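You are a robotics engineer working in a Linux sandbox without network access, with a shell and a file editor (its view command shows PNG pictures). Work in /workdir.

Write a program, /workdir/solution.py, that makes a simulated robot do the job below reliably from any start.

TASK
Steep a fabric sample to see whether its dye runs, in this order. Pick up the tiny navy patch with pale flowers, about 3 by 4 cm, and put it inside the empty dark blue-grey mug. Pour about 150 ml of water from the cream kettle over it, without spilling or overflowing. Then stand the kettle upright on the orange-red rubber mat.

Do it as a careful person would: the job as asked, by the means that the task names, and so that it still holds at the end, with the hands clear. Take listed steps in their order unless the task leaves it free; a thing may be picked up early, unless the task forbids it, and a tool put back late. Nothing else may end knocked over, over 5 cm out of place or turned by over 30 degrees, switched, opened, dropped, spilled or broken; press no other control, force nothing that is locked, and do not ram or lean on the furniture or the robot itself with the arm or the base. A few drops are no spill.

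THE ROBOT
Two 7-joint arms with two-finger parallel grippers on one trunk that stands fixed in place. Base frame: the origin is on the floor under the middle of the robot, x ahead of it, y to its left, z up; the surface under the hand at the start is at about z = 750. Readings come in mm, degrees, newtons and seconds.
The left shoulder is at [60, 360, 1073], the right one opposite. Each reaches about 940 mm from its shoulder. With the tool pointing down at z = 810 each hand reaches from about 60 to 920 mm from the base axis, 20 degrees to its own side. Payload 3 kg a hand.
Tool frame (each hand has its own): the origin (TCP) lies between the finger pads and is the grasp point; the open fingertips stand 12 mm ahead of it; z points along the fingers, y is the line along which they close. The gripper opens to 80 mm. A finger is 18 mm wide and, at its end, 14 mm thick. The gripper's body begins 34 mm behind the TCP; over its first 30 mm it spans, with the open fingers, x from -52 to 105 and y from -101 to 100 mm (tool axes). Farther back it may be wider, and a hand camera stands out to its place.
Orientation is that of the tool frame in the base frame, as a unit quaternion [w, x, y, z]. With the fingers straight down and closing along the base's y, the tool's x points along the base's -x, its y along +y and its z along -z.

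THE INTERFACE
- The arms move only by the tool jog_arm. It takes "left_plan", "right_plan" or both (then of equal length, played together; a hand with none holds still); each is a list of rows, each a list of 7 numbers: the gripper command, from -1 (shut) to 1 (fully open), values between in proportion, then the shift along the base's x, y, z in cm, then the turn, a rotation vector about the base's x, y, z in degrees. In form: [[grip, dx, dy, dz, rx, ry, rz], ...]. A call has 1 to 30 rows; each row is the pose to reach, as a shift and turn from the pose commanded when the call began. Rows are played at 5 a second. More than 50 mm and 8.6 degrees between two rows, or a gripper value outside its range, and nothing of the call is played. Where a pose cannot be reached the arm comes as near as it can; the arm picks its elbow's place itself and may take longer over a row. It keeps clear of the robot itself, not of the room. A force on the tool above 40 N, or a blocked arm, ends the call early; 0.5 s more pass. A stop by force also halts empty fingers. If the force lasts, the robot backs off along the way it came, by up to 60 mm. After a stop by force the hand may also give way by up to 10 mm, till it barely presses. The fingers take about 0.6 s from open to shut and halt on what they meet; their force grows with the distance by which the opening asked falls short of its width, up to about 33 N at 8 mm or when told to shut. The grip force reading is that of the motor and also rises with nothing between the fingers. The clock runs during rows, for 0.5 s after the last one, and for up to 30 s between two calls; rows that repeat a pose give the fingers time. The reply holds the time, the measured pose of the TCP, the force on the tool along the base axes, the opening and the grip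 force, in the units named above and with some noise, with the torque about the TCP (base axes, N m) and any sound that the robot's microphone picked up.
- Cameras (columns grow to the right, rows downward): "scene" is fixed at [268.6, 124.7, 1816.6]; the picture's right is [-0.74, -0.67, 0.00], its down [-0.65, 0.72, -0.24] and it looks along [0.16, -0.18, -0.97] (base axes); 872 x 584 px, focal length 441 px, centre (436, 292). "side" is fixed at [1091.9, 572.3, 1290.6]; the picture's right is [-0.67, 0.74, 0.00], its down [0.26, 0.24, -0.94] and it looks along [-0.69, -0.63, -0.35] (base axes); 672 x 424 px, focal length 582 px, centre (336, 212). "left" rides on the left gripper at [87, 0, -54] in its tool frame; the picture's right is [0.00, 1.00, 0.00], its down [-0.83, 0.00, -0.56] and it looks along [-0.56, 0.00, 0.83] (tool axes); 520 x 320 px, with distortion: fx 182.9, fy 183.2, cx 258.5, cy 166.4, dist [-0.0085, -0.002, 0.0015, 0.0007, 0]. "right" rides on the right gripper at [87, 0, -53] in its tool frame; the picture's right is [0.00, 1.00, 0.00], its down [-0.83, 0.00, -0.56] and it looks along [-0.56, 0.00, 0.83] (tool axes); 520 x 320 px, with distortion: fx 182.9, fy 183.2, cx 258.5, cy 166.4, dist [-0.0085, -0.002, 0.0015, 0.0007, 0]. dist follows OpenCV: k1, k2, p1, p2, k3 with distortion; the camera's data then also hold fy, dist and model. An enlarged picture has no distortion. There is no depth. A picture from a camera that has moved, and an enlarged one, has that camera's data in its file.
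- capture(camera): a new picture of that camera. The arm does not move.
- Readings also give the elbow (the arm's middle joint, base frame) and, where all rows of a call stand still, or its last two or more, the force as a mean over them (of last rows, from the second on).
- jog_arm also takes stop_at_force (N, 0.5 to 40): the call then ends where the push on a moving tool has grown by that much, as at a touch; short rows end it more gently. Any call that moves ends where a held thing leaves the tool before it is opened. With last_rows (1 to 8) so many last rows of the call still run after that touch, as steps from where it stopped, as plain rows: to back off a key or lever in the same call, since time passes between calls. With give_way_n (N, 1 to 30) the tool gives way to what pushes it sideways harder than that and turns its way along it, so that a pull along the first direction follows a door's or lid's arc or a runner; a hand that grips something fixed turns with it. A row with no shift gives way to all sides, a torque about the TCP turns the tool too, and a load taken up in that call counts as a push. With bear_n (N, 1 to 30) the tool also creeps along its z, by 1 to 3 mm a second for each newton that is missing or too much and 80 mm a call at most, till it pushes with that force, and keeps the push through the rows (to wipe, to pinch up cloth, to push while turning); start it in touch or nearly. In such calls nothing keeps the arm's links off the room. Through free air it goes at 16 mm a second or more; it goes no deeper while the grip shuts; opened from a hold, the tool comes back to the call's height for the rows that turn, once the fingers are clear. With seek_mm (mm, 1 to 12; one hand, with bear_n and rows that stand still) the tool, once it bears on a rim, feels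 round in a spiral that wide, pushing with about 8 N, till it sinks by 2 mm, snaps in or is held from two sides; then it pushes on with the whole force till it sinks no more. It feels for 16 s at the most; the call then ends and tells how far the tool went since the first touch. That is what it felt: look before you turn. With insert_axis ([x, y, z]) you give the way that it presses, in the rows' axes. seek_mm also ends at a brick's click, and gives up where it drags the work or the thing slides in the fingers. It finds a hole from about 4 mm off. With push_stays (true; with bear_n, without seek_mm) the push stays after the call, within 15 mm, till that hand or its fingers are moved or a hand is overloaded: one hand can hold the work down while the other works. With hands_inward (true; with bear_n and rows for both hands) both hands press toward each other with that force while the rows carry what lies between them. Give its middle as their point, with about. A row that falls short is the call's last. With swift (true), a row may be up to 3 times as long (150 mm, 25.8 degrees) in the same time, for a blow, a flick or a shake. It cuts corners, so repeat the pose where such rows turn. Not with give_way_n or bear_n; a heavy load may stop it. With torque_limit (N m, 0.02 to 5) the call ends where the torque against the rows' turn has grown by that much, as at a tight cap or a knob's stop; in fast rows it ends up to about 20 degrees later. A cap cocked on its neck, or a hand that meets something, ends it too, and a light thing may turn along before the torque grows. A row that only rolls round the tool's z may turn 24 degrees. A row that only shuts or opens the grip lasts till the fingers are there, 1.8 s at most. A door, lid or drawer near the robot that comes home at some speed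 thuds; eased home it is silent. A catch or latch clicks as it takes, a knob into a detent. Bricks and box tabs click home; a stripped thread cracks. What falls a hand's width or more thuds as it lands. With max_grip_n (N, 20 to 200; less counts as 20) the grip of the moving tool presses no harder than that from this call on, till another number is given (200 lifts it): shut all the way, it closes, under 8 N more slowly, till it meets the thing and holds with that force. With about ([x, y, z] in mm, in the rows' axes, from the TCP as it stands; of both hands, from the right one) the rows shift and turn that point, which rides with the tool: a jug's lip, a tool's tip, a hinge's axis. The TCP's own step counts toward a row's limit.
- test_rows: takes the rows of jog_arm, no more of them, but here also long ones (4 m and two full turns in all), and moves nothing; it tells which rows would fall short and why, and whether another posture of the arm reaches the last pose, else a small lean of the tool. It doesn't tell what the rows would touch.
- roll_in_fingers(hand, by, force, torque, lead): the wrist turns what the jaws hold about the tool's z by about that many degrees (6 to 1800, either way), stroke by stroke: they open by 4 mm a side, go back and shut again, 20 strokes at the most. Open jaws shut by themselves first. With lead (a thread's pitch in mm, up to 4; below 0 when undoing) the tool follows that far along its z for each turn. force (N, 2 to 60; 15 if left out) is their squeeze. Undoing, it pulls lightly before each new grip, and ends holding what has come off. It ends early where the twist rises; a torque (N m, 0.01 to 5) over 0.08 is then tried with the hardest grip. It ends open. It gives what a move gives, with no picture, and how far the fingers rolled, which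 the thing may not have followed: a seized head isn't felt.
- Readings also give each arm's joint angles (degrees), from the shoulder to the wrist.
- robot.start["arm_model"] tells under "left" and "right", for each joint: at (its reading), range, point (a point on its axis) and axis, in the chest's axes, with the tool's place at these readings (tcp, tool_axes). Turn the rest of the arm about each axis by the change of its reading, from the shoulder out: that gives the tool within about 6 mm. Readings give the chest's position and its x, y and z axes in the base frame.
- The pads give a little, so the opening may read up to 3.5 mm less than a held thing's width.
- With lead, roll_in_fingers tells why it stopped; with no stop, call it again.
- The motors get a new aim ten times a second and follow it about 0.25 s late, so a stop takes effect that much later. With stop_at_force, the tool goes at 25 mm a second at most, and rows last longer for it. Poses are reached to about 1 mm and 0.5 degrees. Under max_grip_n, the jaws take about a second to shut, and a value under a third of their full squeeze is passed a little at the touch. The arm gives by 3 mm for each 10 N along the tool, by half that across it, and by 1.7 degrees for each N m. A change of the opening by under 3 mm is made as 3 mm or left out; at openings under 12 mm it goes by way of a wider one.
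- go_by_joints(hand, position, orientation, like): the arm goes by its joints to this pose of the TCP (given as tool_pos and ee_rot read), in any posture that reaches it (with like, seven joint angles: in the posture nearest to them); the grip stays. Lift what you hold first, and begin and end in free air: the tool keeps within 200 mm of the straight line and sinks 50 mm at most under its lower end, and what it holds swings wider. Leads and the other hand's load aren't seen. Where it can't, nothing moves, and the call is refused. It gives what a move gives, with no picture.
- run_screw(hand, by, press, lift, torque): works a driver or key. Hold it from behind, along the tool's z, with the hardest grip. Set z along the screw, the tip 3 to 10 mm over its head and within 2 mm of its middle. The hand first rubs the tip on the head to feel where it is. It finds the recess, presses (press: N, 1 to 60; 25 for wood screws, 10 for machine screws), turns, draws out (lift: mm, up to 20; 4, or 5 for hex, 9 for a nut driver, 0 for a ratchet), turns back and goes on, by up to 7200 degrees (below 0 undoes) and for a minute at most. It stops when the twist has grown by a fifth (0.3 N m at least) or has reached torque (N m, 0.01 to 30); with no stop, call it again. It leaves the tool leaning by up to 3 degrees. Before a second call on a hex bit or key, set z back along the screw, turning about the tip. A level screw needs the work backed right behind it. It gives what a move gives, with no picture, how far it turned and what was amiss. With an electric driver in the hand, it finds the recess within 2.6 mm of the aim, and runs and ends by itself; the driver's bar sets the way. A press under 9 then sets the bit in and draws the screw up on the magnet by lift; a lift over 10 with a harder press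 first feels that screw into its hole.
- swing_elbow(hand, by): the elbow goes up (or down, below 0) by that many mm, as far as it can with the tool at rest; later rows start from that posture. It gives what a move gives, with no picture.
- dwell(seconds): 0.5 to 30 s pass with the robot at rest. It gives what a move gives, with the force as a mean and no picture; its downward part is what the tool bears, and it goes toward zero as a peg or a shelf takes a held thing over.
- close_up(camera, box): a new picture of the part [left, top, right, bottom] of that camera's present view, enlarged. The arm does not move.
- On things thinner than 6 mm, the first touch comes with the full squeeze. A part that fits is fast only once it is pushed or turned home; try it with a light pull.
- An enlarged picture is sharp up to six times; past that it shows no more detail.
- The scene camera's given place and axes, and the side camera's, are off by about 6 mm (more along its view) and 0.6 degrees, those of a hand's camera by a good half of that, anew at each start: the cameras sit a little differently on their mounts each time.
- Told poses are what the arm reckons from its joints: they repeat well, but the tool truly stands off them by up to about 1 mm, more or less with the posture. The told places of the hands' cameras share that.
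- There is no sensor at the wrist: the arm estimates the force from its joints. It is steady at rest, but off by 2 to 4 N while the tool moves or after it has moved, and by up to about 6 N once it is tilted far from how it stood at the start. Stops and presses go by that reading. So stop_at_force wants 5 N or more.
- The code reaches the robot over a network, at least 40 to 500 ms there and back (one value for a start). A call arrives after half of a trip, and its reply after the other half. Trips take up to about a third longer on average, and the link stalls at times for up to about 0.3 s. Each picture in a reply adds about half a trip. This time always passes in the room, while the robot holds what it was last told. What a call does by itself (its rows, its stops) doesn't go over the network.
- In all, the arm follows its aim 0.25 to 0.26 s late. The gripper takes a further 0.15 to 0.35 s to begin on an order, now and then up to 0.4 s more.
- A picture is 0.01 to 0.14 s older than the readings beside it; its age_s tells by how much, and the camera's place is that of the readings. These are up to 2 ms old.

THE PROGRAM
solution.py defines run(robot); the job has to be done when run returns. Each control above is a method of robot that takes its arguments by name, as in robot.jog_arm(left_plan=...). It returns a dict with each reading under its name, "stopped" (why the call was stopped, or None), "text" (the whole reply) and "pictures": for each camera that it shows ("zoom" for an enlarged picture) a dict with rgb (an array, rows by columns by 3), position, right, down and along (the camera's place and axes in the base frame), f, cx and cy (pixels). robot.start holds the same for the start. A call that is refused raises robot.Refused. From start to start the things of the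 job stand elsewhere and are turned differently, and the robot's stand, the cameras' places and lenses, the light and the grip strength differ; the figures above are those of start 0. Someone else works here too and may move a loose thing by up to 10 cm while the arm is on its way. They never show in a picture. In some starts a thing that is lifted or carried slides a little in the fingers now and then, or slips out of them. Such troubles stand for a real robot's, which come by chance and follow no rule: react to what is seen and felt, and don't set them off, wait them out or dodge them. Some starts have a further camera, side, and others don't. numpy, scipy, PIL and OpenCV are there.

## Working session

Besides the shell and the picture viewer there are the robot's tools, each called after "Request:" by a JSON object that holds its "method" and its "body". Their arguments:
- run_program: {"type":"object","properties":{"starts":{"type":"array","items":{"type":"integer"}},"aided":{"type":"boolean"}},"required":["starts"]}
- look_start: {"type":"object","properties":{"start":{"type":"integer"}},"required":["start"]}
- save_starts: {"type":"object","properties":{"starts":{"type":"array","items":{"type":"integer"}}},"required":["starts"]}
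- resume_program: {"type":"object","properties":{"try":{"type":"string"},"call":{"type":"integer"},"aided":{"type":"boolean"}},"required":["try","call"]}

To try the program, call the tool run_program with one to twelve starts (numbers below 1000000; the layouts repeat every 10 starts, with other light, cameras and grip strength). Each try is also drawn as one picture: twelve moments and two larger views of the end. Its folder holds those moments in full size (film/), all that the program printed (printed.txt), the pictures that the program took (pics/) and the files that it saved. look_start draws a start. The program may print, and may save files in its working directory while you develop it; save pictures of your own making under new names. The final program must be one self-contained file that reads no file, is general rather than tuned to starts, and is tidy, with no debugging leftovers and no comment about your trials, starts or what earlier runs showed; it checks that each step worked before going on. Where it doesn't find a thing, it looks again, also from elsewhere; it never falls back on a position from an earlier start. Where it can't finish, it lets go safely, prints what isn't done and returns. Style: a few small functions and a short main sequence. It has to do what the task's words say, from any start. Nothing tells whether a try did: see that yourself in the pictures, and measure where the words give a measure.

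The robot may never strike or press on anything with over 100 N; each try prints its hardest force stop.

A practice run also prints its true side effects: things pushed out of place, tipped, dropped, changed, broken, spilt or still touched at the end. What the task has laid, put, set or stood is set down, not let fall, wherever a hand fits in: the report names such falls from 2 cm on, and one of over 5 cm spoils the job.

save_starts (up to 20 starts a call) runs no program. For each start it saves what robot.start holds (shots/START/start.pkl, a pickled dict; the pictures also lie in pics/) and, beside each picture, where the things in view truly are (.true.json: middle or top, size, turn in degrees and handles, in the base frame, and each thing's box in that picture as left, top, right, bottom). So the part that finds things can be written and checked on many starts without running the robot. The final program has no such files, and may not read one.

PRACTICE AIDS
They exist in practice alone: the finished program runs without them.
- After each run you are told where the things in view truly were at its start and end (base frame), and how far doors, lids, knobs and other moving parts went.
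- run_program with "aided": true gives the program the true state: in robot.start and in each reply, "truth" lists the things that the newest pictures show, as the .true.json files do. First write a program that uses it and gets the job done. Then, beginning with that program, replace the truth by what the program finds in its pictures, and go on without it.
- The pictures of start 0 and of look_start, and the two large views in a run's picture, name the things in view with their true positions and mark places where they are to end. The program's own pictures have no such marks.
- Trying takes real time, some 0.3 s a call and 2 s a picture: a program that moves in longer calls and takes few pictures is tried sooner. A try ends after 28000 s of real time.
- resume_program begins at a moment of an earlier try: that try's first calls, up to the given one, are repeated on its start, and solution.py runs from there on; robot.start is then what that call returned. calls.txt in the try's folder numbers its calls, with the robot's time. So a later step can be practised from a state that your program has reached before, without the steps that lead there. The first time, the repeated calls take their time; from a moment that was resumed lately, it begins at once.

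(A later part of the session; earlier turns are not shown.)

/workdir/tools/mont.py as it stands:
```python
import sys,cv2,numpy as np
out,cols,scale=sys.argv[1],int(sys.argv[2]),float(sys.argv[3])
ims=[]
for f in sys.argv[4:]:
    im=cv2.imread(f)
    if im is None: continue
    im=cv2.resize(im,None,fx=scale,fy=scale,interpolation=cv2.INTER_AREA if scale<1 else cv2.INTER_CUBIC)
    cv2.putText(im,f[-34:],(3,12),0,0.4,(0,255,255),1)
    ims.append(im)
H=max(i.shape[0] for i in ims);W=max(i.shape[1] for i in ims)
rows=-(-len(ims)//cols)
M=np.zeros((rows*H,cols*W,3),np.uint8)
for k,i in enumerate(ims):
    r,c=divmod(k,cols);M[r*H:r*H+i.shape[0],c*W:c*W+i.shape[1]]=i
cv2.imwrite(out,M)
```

View /workdir/view/a.png

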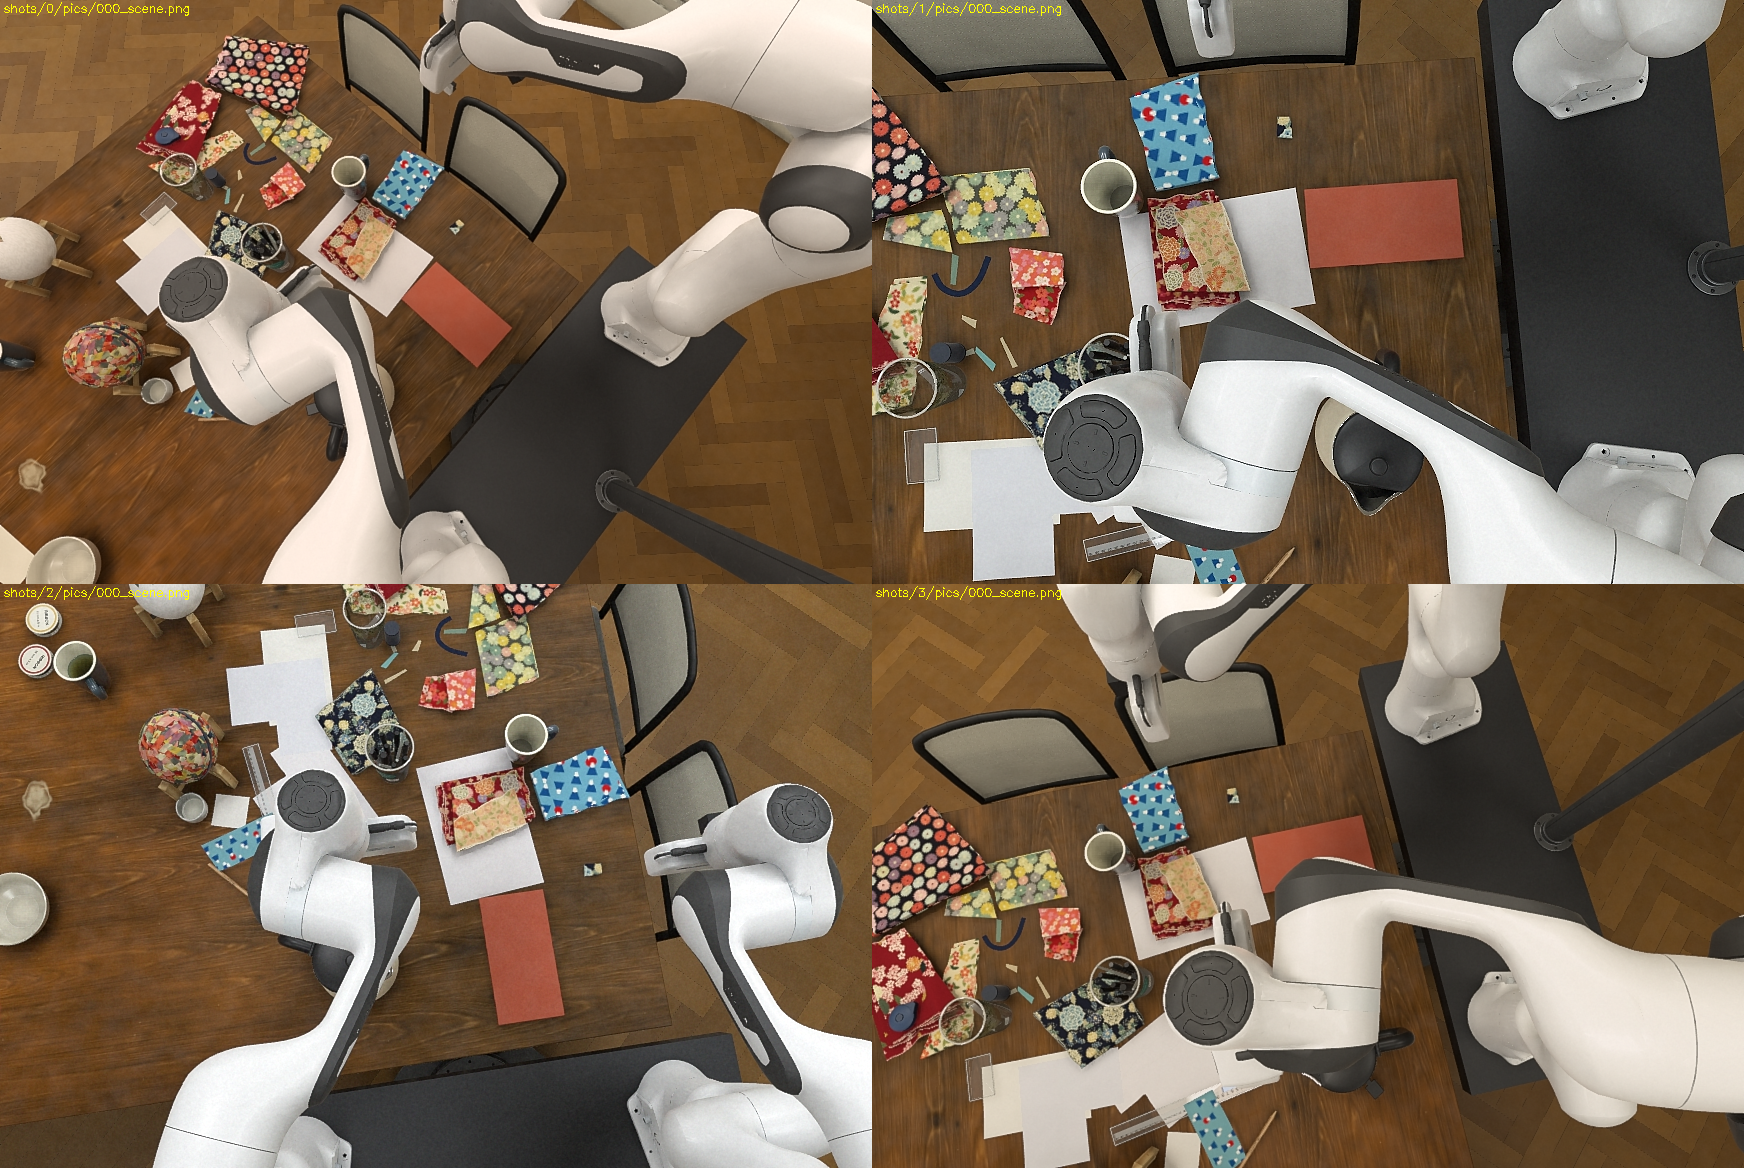

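View /workdir/view/b.png

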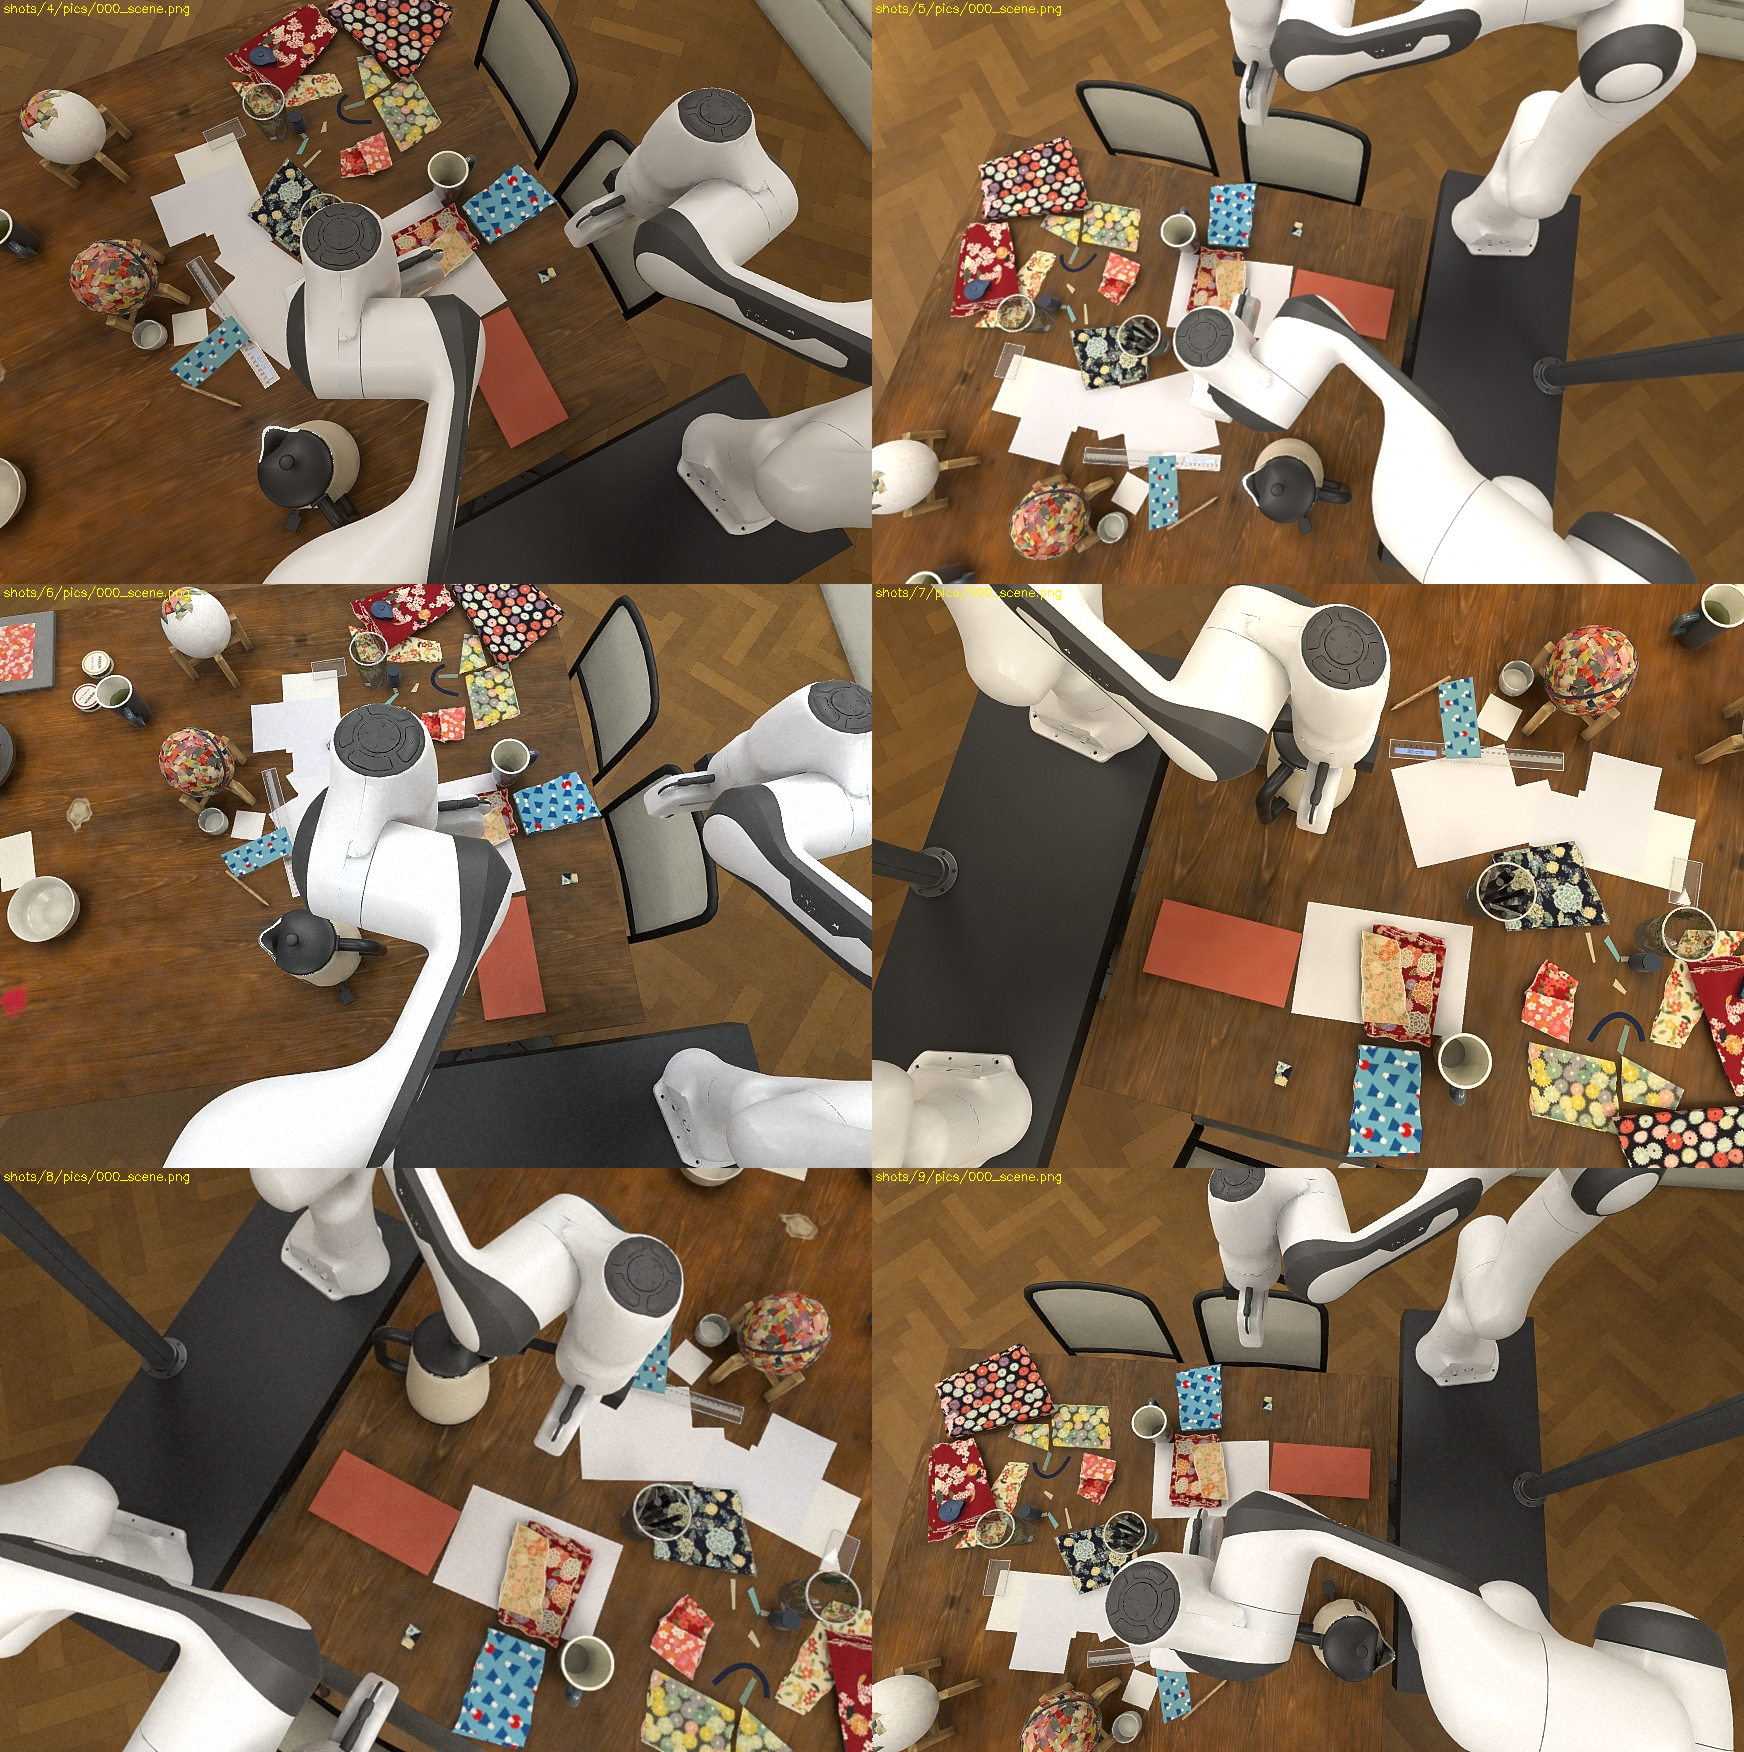

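```bash
cd /workdir; python3 tools/mont.py view/a.png 3 1 shots/{0,1,2,3,4,5,6,7,8,9,10,11}/pics/000_side.png;python3 tools/mont.py view/b.png 3 1.2 shots/{0,1,2,3,4,5}/pics/000_{left,right}.png; for s in 0 1 2 3 4 5 6 7 8 9; do cat shots/$s/pics/000_side.json; echo; done
```

```text
{"position": [1091.9, 572.3, 1290.6], "right": [-0.6726, 0.74, 0.0], "down": [0.2599, 0.2362, -0.9363], "along": [-0.6929, -0.6297, -0.3512], "f": 582.5, "cx": 336.0, "cy": 212.0, "age_s": 0.046}
{"position": [1261.7, 312.4, 1169.5], "right": [-0.3992, 0.9169, 0.0], "down": [0.2096, 0.0913, -0.9735], "along": [-0.8926, -0.3886, -0.2286], "f": 582.5, "cx": 336.0, "cy": 212.0, "age_s": 0.057}
{"position": [1030.6, -634.0, 1156.9], "right": [0.7224, 0.6915, 0.0], "down": [0.1707, -0.1783, -0.9691], "along": [-0.6701, 0.7, -0.2468], "f": 489.4, "cx": 336.0, "cy": 212.0, "age_s": 0.119}
{"position": [995.2, 762.5, 1220.5], "right": [-0.7826, 0.6225, 0.0], "down": [0.1526, 0.1918, -0.9695], "along": [-0.6035, -0.7588, -0.2451], "f": 559.4, "cx": 336.0, "cy": 212.0, "age_s": 0.049}
{"position": [938.1, 838.6, 1153.8], "right": [-0.8581, 0.5135, 0.0], "down": [0.0881, 0.1472, -0.9852], "along": [-0.5058, -0.8454, -0.1716], "f": 582.5, "cx": 336.0, "cy": 212.0, "age_s": 0.096}
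{"position": [459.9, -837.7, 1186.5], "right": [0.9998, -0.0211, 0.0], "down": [-0.0062, -0.2947, -0.9556], "along": [0.0202, 0.9554, -0.2947], "f": 516.9, "cx": 336.0, "cy": 212.0, "age_s": 0.041}
{"position": [759.1, 818.6, 1312.3], "right": [-0.9187, 0.395, 0.0], "down": [0.1634, 0.38, -0.9104], "along": [-0.3596, -0.8364, -0.4137], "f": 565.5, "cx": 336.0, "cy": 212.0, "age_s": 0.106}
{"position": [1279.4, 338.5, 1162.1], "right": [-0.3104, 0.9506, 0.0], "down": [0.2168, 0.0708, -0.9737], "along": [-0.9256, -0.3022, -0.228], "f": 564.0, "cx": 336.0, "cy": 212.0, "age_s": 0.086}
{"position": [958.2, -689.7, 1343.4], "right": [0.8258, 0.564, 0.0], "down": [0.2644, -0.387, -0.8834], "along": [-0.4982, 0.7294, -0.4687], "f": 582.5, "cx": 336.0, "cy": 212.0, "age_s": 0.105}
{"position": [736.5, -724.4, 1122.0], "right": [0.9551, 0.2963, 0.0], "down": [0.0637, -0.2054, -0.9766], "along": [-0.2893, 0.9328, -0.215], "f": 473.9, "cx": 336.0, "cy": 212.0, "age_s": 0.033}
```

View /workdir/view/a.png

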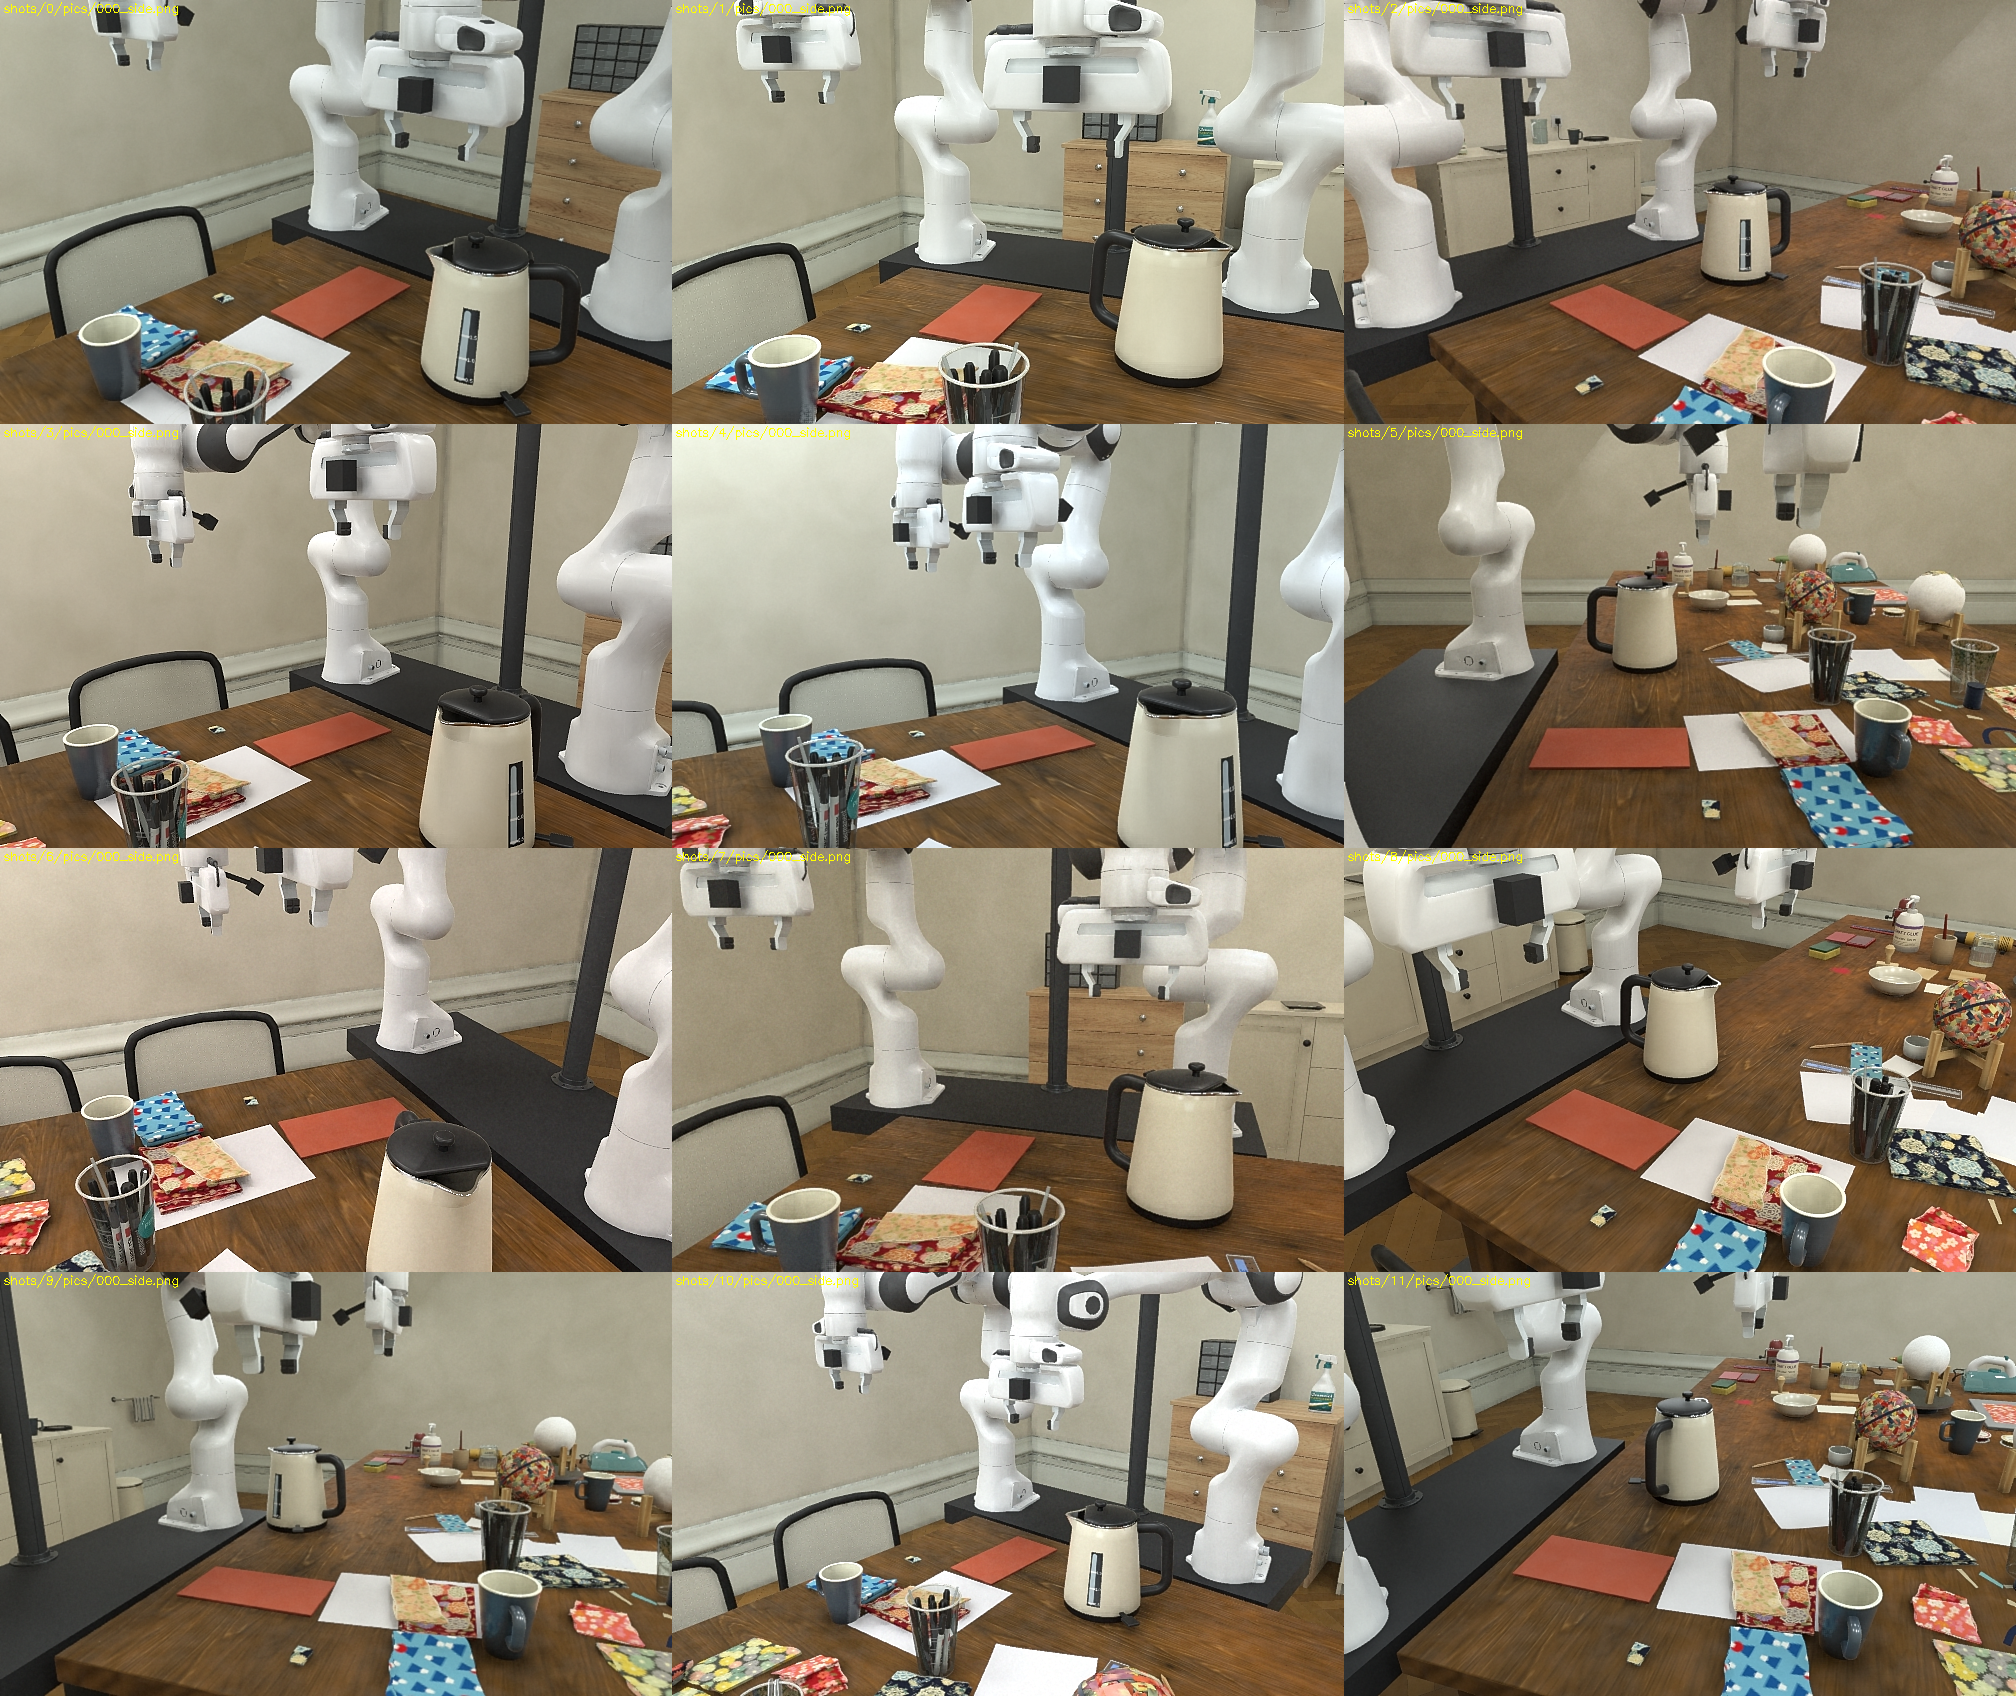

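View /workdir/view/b.png

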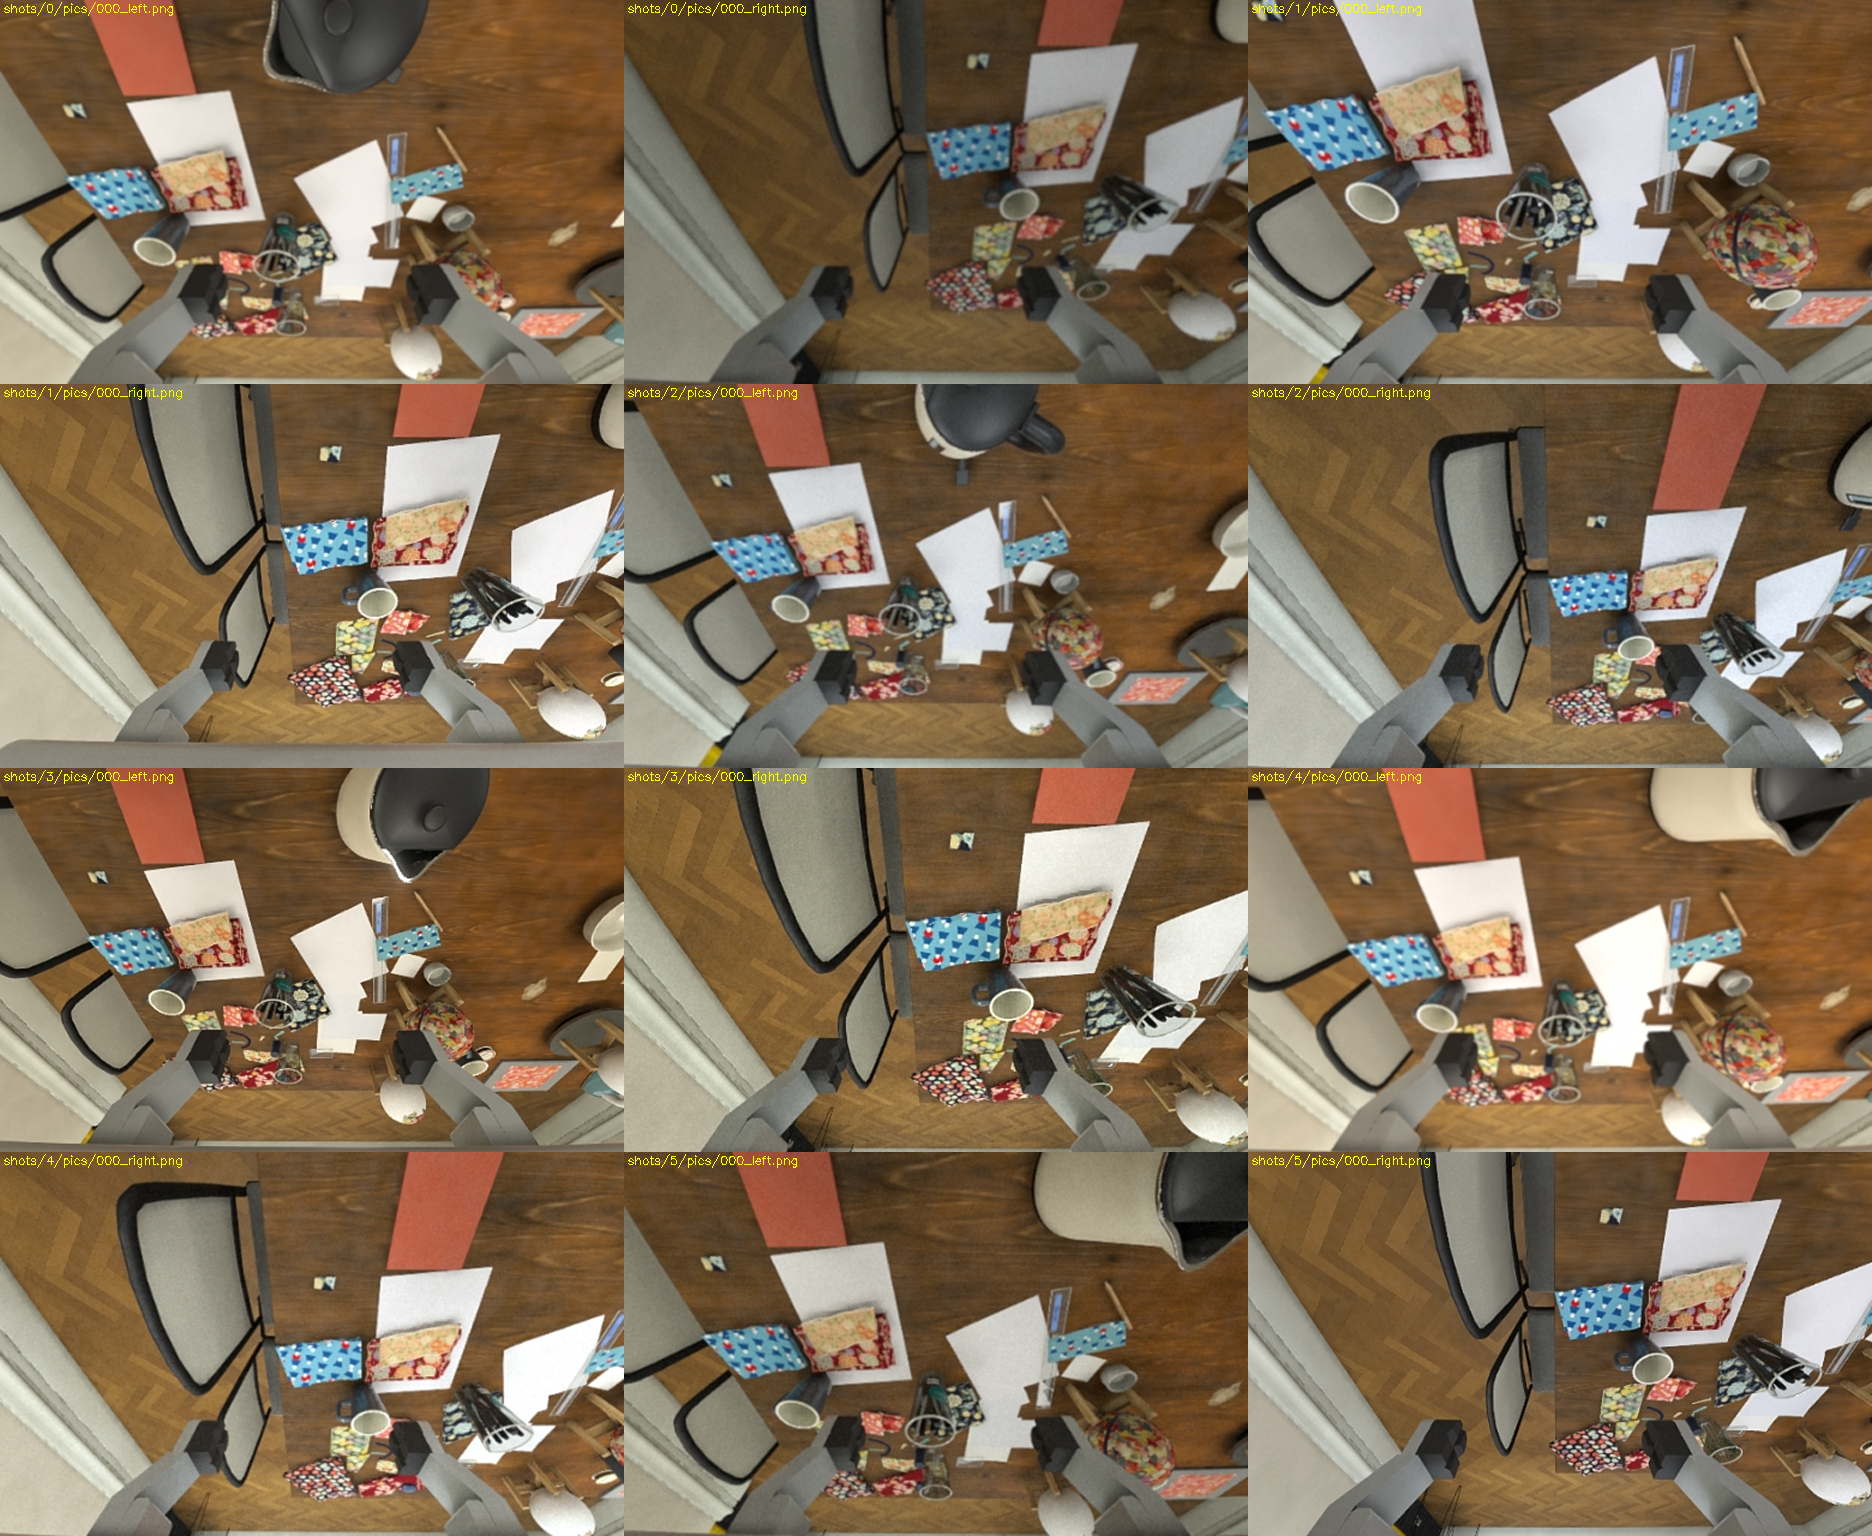

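```bash
cd /workdir; mkdir -p dev; cat > dev/base.py <<'E'
import numpy as np, cv2, pickle
from scipy.spatial.transform import Rotation as Rot, Slerp

def unit(v):
    v=np.asarray(v,float); return v/np.linalg.norm(v)
def frame(z,x):
    z=unit(z); x=np.asarray(x,float); x=unit(x-z*(x@z)); return np.column_stack([x,np.cross(z,x),z])
def rot(axis,deg): return Rot.from_rotvec(unit(axis)*np.radians(deg)).as_matrix()
DOWN=frame([0,0,-1],[-1,0,0])
def project(pic,P):
    d=np.asarray(P,float)-pic['position']
    x,y,z=d@pic['right'],d@pic['down'],d@pic['along']
    x=x/z;y=y/z
    if 'dist' in pic and pic['dist'] is not None:
        k1,k2,p1,p2,k3=pic['dist'];r=x*x+y*y;s=1+k1*r+k2*r*r+k3*r**3
        x,y=x*s+2*p1*x*y+p2*(r+2*x*x),y*s+p1*(r+2*y*y)+2*p2*x*y
    return np.stack([pic['cx']+pic['f']*x,pic['cy']+pic.get('fy',pic['f'])*y],-1)
class Bot:
    def __init__(s,robot):
        s.r=robot; s.last=robot.start; s.grip={'left':1.,'right':1.}; s.n=0
    def pose(s,h):
        q=s.last[h+'_ee_rot']; return np.array(s.last[h+'_tool_pos'],float),Rot.from_quat([*q[1:],q[0]]).as_matrix()
    def rows(s,h,p,R,grip=None,step=40,turn=7,hold=0):
        p0,R0=s.pose(h); p=p0 if p is None else np.asarray(p,float); R=R0 if R is None else R
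        rv=Rot.from_matrix(R@R0.T).as_rotvec(degrees=True); d=p-p0
        n=int(max(1,np.ceil(np.linalg.norm(d)/step),np.ceil(np.linalg.norm(rv)/turn)))
        if grip is not None: s.grip[h]=grip
        rows=[[s.grip[h],*(d*k/n/10),*(rv*k/n)] for k in range(1,n+1)]
        return rows+rows[-1:]*hold
    def move(s,h,p=None,R=None,grip=None,step=40,turn=7,hold=0,**kw):
        while True:
            rows=s.rows(h,p,R,grip,step,turn,hold)
            s.jog(h,rows[:30],**kw)
            if len(rows)-hold<=30 or s.last['stopped']: return s.last
    def jog(s,h,rows,**kw):
        s.last=s.r.jog_arm(**{h+'_plan':[[float(v) for v in r] for r in rows]},**kw)
        s.show(h); return s.last
    def show(s,h):
        L=s.last
        print(L['clock'],h,L[h+'_tool_pos'],L[h+'_ee_rot'],'F',L[h+'_wrist_force'],'T',L[h+'_ft_torque'],'w',L[h+'_grip_width'],L[h+'_gripper_force'],'q',L[h+'_joint angles'],L['stopped'],[ (k,L[k]) for k in L if 'sound' in k or 'hear' in k])
    def joints(s,h,p,R,like=None):
        x,y,z,w=Rot.from_matrix(R).as_quat()
        kw={} if like is None else {'like':[float(v) for v in like]}
        s.last=s.r.go_by_joints(hand=h,position=[float(v) for v in p],orientation=[float(w),float(x),float(y),float(z)],**kw); s.show(h)
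    def cap(s,cam):
        return s.r.capture(camera=cam)['pictures'][cam]
    def zoom(s,cam,pic,P,half):
        c=project(pic,P); H,W=pic['rgb'].shape[:2]
        hy=half
        box=[int(max(0,c[0]-half)),int(max(0,c[1]-hy)),int(min(W,c[0]+half)),int(min(H,c[1]+hy))]
        return s.r.close_up(camera=cam,box=box)['pictures']['zoom']
def truth(r,name):
    for t in r['truth'] if isinstance(r['truth'],list) else r['truth']['things']:
        if t['name']==name: return t
E
cat > dev/e1.py <<'E'
def run(robot):
    b=Bot(robot); S=robot.start
    print(S.keys()); print(S['truth'])
    k=truth(S,'kettle'); m=truth(S,'grey mug'); pa=truth(S,'navy floral patch')
    z=b.zoom('side',S['pictures']['side'],k['centre'],100)
    print({a:(v if a!='rgb' else v.shape) for a,v in z.items()})
    b.zoom('side',S['pictures']['side'],m['centre'],55)
    b.move('right',np.array(pa['centre'])+[40,0,120],DOWN)
    print(b.last['text']); print(b.last.keys(), b.last['pictures'].keys())
    p=b.cap('right'); b.zoom('right',p,pa['centre'],45)
    b.move('right',np.array(m['centre'])+[0,0,220],DOWN)
    b.move('right',np.array(m['centre'])+[60,0,160],DOWN)
    p=b.cap('right'); b.zoom('right',p,m['centre'],60)
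    b.move('left',np.array(k['centre'])+[50,0,280],rot([0,1,0],25)@DOWN)
    p=b.cap('left'); b.zoom('left',p,k['centre'],110)
E
cat dev/base.py dev/e1.py > solution.py
```

```text
(no output)
```

Request:
{"method": "run_program", "body": {"starts": [0], "aided": true}}

```text
start 0: the program ran to its end; ended at 13 s after 12 calls; force stops 0; side effects: none; picture: runs/002_start0/film.png
truly, at the start (base frame, mm): navy floral patch middle [520.0, -230.0, 753.0], its own corners [[530.0, -249.0, 752.0], [510.0, -248.0, 751.0], [507.0, -233.0, 754.0], [527.0, -248.0, 753.0]], 63% lying open; grey mug middle [787.0, -143.0, 801.0], turned -80.0 degrees; kettle middle [390.0, 260.0, 848.0], turned 120.0 degrees; iron rest top [370.0, -60.0, 756.0], turned -90.0 degrees; kettle lid middle [404.0, 236.0, 949.0], turned to -0.0 degrees (shut 0.0, open 82.0); kettle switch middle [461.0, 330.0, 772.0], turned to -0.0 degrees (shut 0.0, open 14.0); glue brush middle [764.0, 142.0, 828.0], turned -148.0 degrees; black pen middle [756.0, 134.0, 821.0], turned -146.0 degrees; thick grey marker middle [772.0, 149.0, 818.0], turned -146.0 degrees; white fabric pen middle [783.0, 164.0, 818.0], turned -146.0 degrees; black pen middle [767.0, 115.0, 814.0], turned -146.0 degrees; pen cup middle [783.0, 136.0, 820.0], turned -160.0 degrees; grey marker middle [788.0, 141.0, 819.0], turned -146.0 degrees; glue brush middle [794.0, 119.0, 828.0], turned -146.0 degrees; white fineliner middle [794.0, 159.0, 813.0], turned -147.0 degrees; grey brush pen middle [789.0, 110.0, 816.0], turned -146.0 degrees
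truly, at the end (base frame, mm): navy floral patch middle [520.0, -230.0, 753.0], its own corners [[530.0, -249.0, 752.0], [510.0, -248.0, 751.0], [507.0, -233.0, 754.0], [527.0, -248.0, 753.0]], 63% lying open; grey mug middle [787.0, -143.0, 801.0], turned -80.0 degrees; kettle middle [390.0, 260.0, 848.0], turned 120.0 degrees; iron rest top [370.0, -60.0, 756.0], turned -90.0 degrees; kettle lid middle [404.0, 236.0, 949.0], turned to -0.0 degrees (shut 0.0, open 82.0); coral floral patch middle [929.0, -25.0, 759.0], its own corners [[974.0, -64.0, 752.0], [892.0, -48.0, 751.0], [890.0, -47.0, 753.0], [975.0, -63.0, 753.0]], 57% lying open; blue mountain fabric middle [697.0, -227.0, 755.0], its own corners [[766.0, -301.0, 751.0], [661.0, -329.0, 751.0], [630.0, -154.0, 760.0], [768.0, -294.0, 760.0]], 28% lying open; yellow floral fabric middle [995.0, -129.0, 753.0], its own corners [[1082.0, -188.0, 751.0], [938.0, -192.0, 751.0], [939.0, -190.0, 752.0], [1086.0, -186.0, 751.0]], 56% lying open; red floral fabric middle [682.0, -40.0, 761.0], its own corners [[743.0, -110.0, 763.0], [648.0, -129.0, 759.0], [617.0, 35.0, 766.0], [743.0, -106.0, 765.0]], 56% lying open; crimson fabric middle [684.0, -36.0, 755.0], its own corners [[612.0, 51.0, 751.0], [637.0, -126.0, 751.0], [641.0, -133.0, 758.0], [616.0, 45.0, 759.0]], 30% lying open; scarlet floral fabric middle [935.0, 11.0, 754.0], its own corners [[973.0, 42.0, 751.0], [913.0, 66.0, 751.0], [884.0, -1.0, 755.0], [963.0, -32.0, 757.0]], 48% lying open; orange floral fabric middle [644.0, -35.0, 765.0], its own corners [[707.0, -100.0, 761.0], [629.0, -113.0, 763.0], [605.0, -27.0, 764.0], [706.0, -100.0, 763.0]], 58% lying open; grey brush pen middle [789.0, 110.0, 816.0], turned -146.0 degrees; glue brush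 middle [794.0, 119.0, 828.0], turned -146.0 degrees; green felt pen middle [806.0, 122.0, 817.0], turned -146.0 degrees; black pen middle [767.0, 115.0, 814.0], turned -146.0 degrees
truly, parts that move: kettle lid turns from 0 (shut) to 82 (open) degrees: -0 at the start, -0 to -0 on the way, -0 at the end; kettle switch turns from 0 (shut) to 14 (open) degrees: -0 at the start, -0 to -0 on the way, -0 at the end
 'yaw': -146.0, 'tilt': 15, 'foot_top_z': [754.0, 902.0]}, {'name': 'white fineliner', 'centre': [794.0, 159.0, 813.0], 'size': [10.0, 10.0, 118.0], 'yaw': -147.0, 'tilt': 9, 'foot_top_z': [754.0, 872.0]}, {'name': 'grey brush pen', 'centre': [789.0, 110.0, 816.0], 'size': [11.0, 11.0, 124.0], 'yaw': -146.0, 'tilt': 7, 'foot_top_z': [754.0, 879.0]}]
{'position': array([1091.9,  572.3, 1290.6]), 'right': array([-0.6726,  0.74  ,  0.    ]), 'down': array([ 0.2599,  0.2362, -0.9363]), 'along': array([-0.6929, -0.6297, -0.3512]), 'f': 1234.8, 'cx': -18.0, 'cy': -19.1, 'age_s': 0.042, 'rgb': (424, 672, 3)}
3.8 right [559.7, -230.2, 872.9] [0.0, -0.001, 1.0, -0.001] F [-0.6, 0.3, 1.0] T [0.05, 0.03, 0.05] w 80.1 0.0 q [7.9, 13.6, 6.5, 134.3, -3.0, 32.2, 16.6] None []
clock: 3.8
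left_tool_pos: [511.7, 205.4, 1120.4]
left_ee_rot: [0.0, 0.001, 1.0, 0.0]
left_wrist_force: [0.6, -0.6, 0.0]
left_ft_torque: [0.06, 0.04, -0.15]
left_grip_width: 80.1
left_gripper_force: 0.0
left_joint angles: [11.2, -14.1, 7.1, 126.7, 1.8, 67.3, 17.3]
left_elbow: [60.1, 350.1, 1398.8]
right_tool_pos: [559.7, -230.2, 872.9]
right_ee_rot: [0.0, -0.001, 1.0, -0.001]
right_wrist_force: [-0.6, 0.3, 1.0]
right_ft_torque: [0.05, 0.03, 0.05]
right_grip_width: 80.1
right_gripper_force: 0.0
right_joint angles: [7.9, 13.6, 6.5, 134.3, -3.0, 32.2, 16.6]
right_elbow: [210.8, -330.1, 1361.0]
right joints allow a turn about the tool's z of: [110.0, -260.0]
chest position: [-0.2, 0.1, 1073.0]
chest axes: [[1.0, 0.0, 0.0002], [0.0, 1.0, 0.0], [-0.0002, 0.0, 1.0]]
dict_keys(['stopped', 'text', 'clock', 'left_tool_pos', 'left_ee_rot', 'left_wrist_force', 'left_ft_torque', 'left_grip_width', 'left_gripper_force', 'left_joint angles', 'left_elbow', 'right_tool_pos', 'right_ee_rot', 'right_wrist_force', 'right_ft_torque', 'right_grip_width', 'right_gripper_force', 'right_joint angles', 'right_elbow', "right joints allow a turn about the tool's z of", 'chest position', 'chest axes', 'truth', 'pictures']) dict_keys([])
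7.5 right [787.2, -143.0, 1021.4] [-0.001, -0.001, 1.0, -0.001] F [-0.2, -1.3, 0.8] T [0.34, -0.13, -0.03] w 80.1 0.1 q [12.9, 44.2, 6.2, 60.1, -4.5, 76.0, 18.4] None []
9.2 right [828.7, -142.9, 976.6] [0.002, 0.002, 1.0, 0.003] F [-0.2, -0.9, 1.0] T [0.2, -0.11, 0.02] w 80.1 0.0 q [14.7, 69.6, 4.4, 21.1, -3.9, 89.0, 16.6] None []
12.0 left [439.2, 259.9, 1128.4] [-0.214, 0.0, 0.977, -0.002] F [0.6, -2.6, -0.7] T [0.21, 0.16, -0.17] w 80.1 0.0 q [9.3, -13.6, 2.4, 122.6, 5.6, 95.2, 10.8] None []
```

```bash
cd /workdir; ls -R runs/002_start0; cat runs/002_start0/calls.txt; cat runs/002_start0/pics/*zoom.json; python3 tools/mont.py view/a.png 3 1 runs/002_start0/pics/*.png
```

```text
runs/002_start0:
calls.txt
film
film.png
pics
printed.txt
solution.py

runs/002_start0/film:
00_0s.png
01_0s.png
02_8s.png
03_8s.png
04_8s.png
05_8s.png
06_13s.png
07_13s.png
08_13s.png
09_13s.png
10_13s.png
11_13s.png

runs/002_start0/pics:
000_left.json
000_left.png
000_right.json
000_right.png
000_scene.json
000_scene.png
000_side.json
000_side.png
001_zoom.json
001_zoom.png
002_zoom.json
002_zoom.png
004_right.json
004_right.png
005_zoom.json
005_zoom.png
009_right.json
009_right.png
010_zoom.json
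010_zoom.png
012_left.json
012_left.png
013_zoom.json
013_zoom.png
1 0.3 s close_up
2 0.9 s close_up
3 3.8 s jog_arm
4 4.2 s capture
5 4.8 s close_up
6 7.5 s jog_arm
7 9.2 s jog_arm
8 9.6 s capture
9 10.1 s close_up
10 12.0 s jog_arm
11 12.5 s capture
12 13.0 s close_up
{"position": [1091.9, 572.3, 1290.6], "right": [-0.6726, 0.74, 0.0], "down": [0.2599, 0.2362, -0.9363], "along": [-0.6929, -0.6297, -0.3512], "f": 1234.8, "cx": -18.0, "cy": -19.1, "age_s": 0.042}{"position": [1091.9, 572.3, 1290.6], "right": [-0.6726, 0.74, 0.0], "down": [0.2599, 0.2362, -0.9363], "along": [-0.6929, -0.6297, -0.3512], "f": 2245.1, "cx": 1211.0, "cy": -350.8, "age_s": 0.031}{"position": [473.2, -230.3, 926.6], "right": [-0.0024, 1.0, -0.0003], "down": [0.826, 0.0021, 0.5636], "along": [0.5636, 0.0012, -0.826], "f": 647.8, "cx": 261.9, "cy": 389.4, "age_s": 0.044}{"position": [742.5, -142.9, 1030.8], "right": [0.006, 1.0, 0.0057], "down": [0.8243, -0.0082, 0.5661], "along": [0.5661, 0.0013, -0.8243], "f": 483.8, "cx": 264.2, "cy": 374.9, "age_s": 0.045}{"position": [383.1, 258.8, 1213.8], "right": [-0.0015, 1.0, -0.0006], "down": [0.9866, 0.0016, 0.1628], "along": [0.1628, -0.0004, -0.9866], "f": 264.6, "cx": 259.5, "cy": 201.2, "age_s": 0.031}
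```

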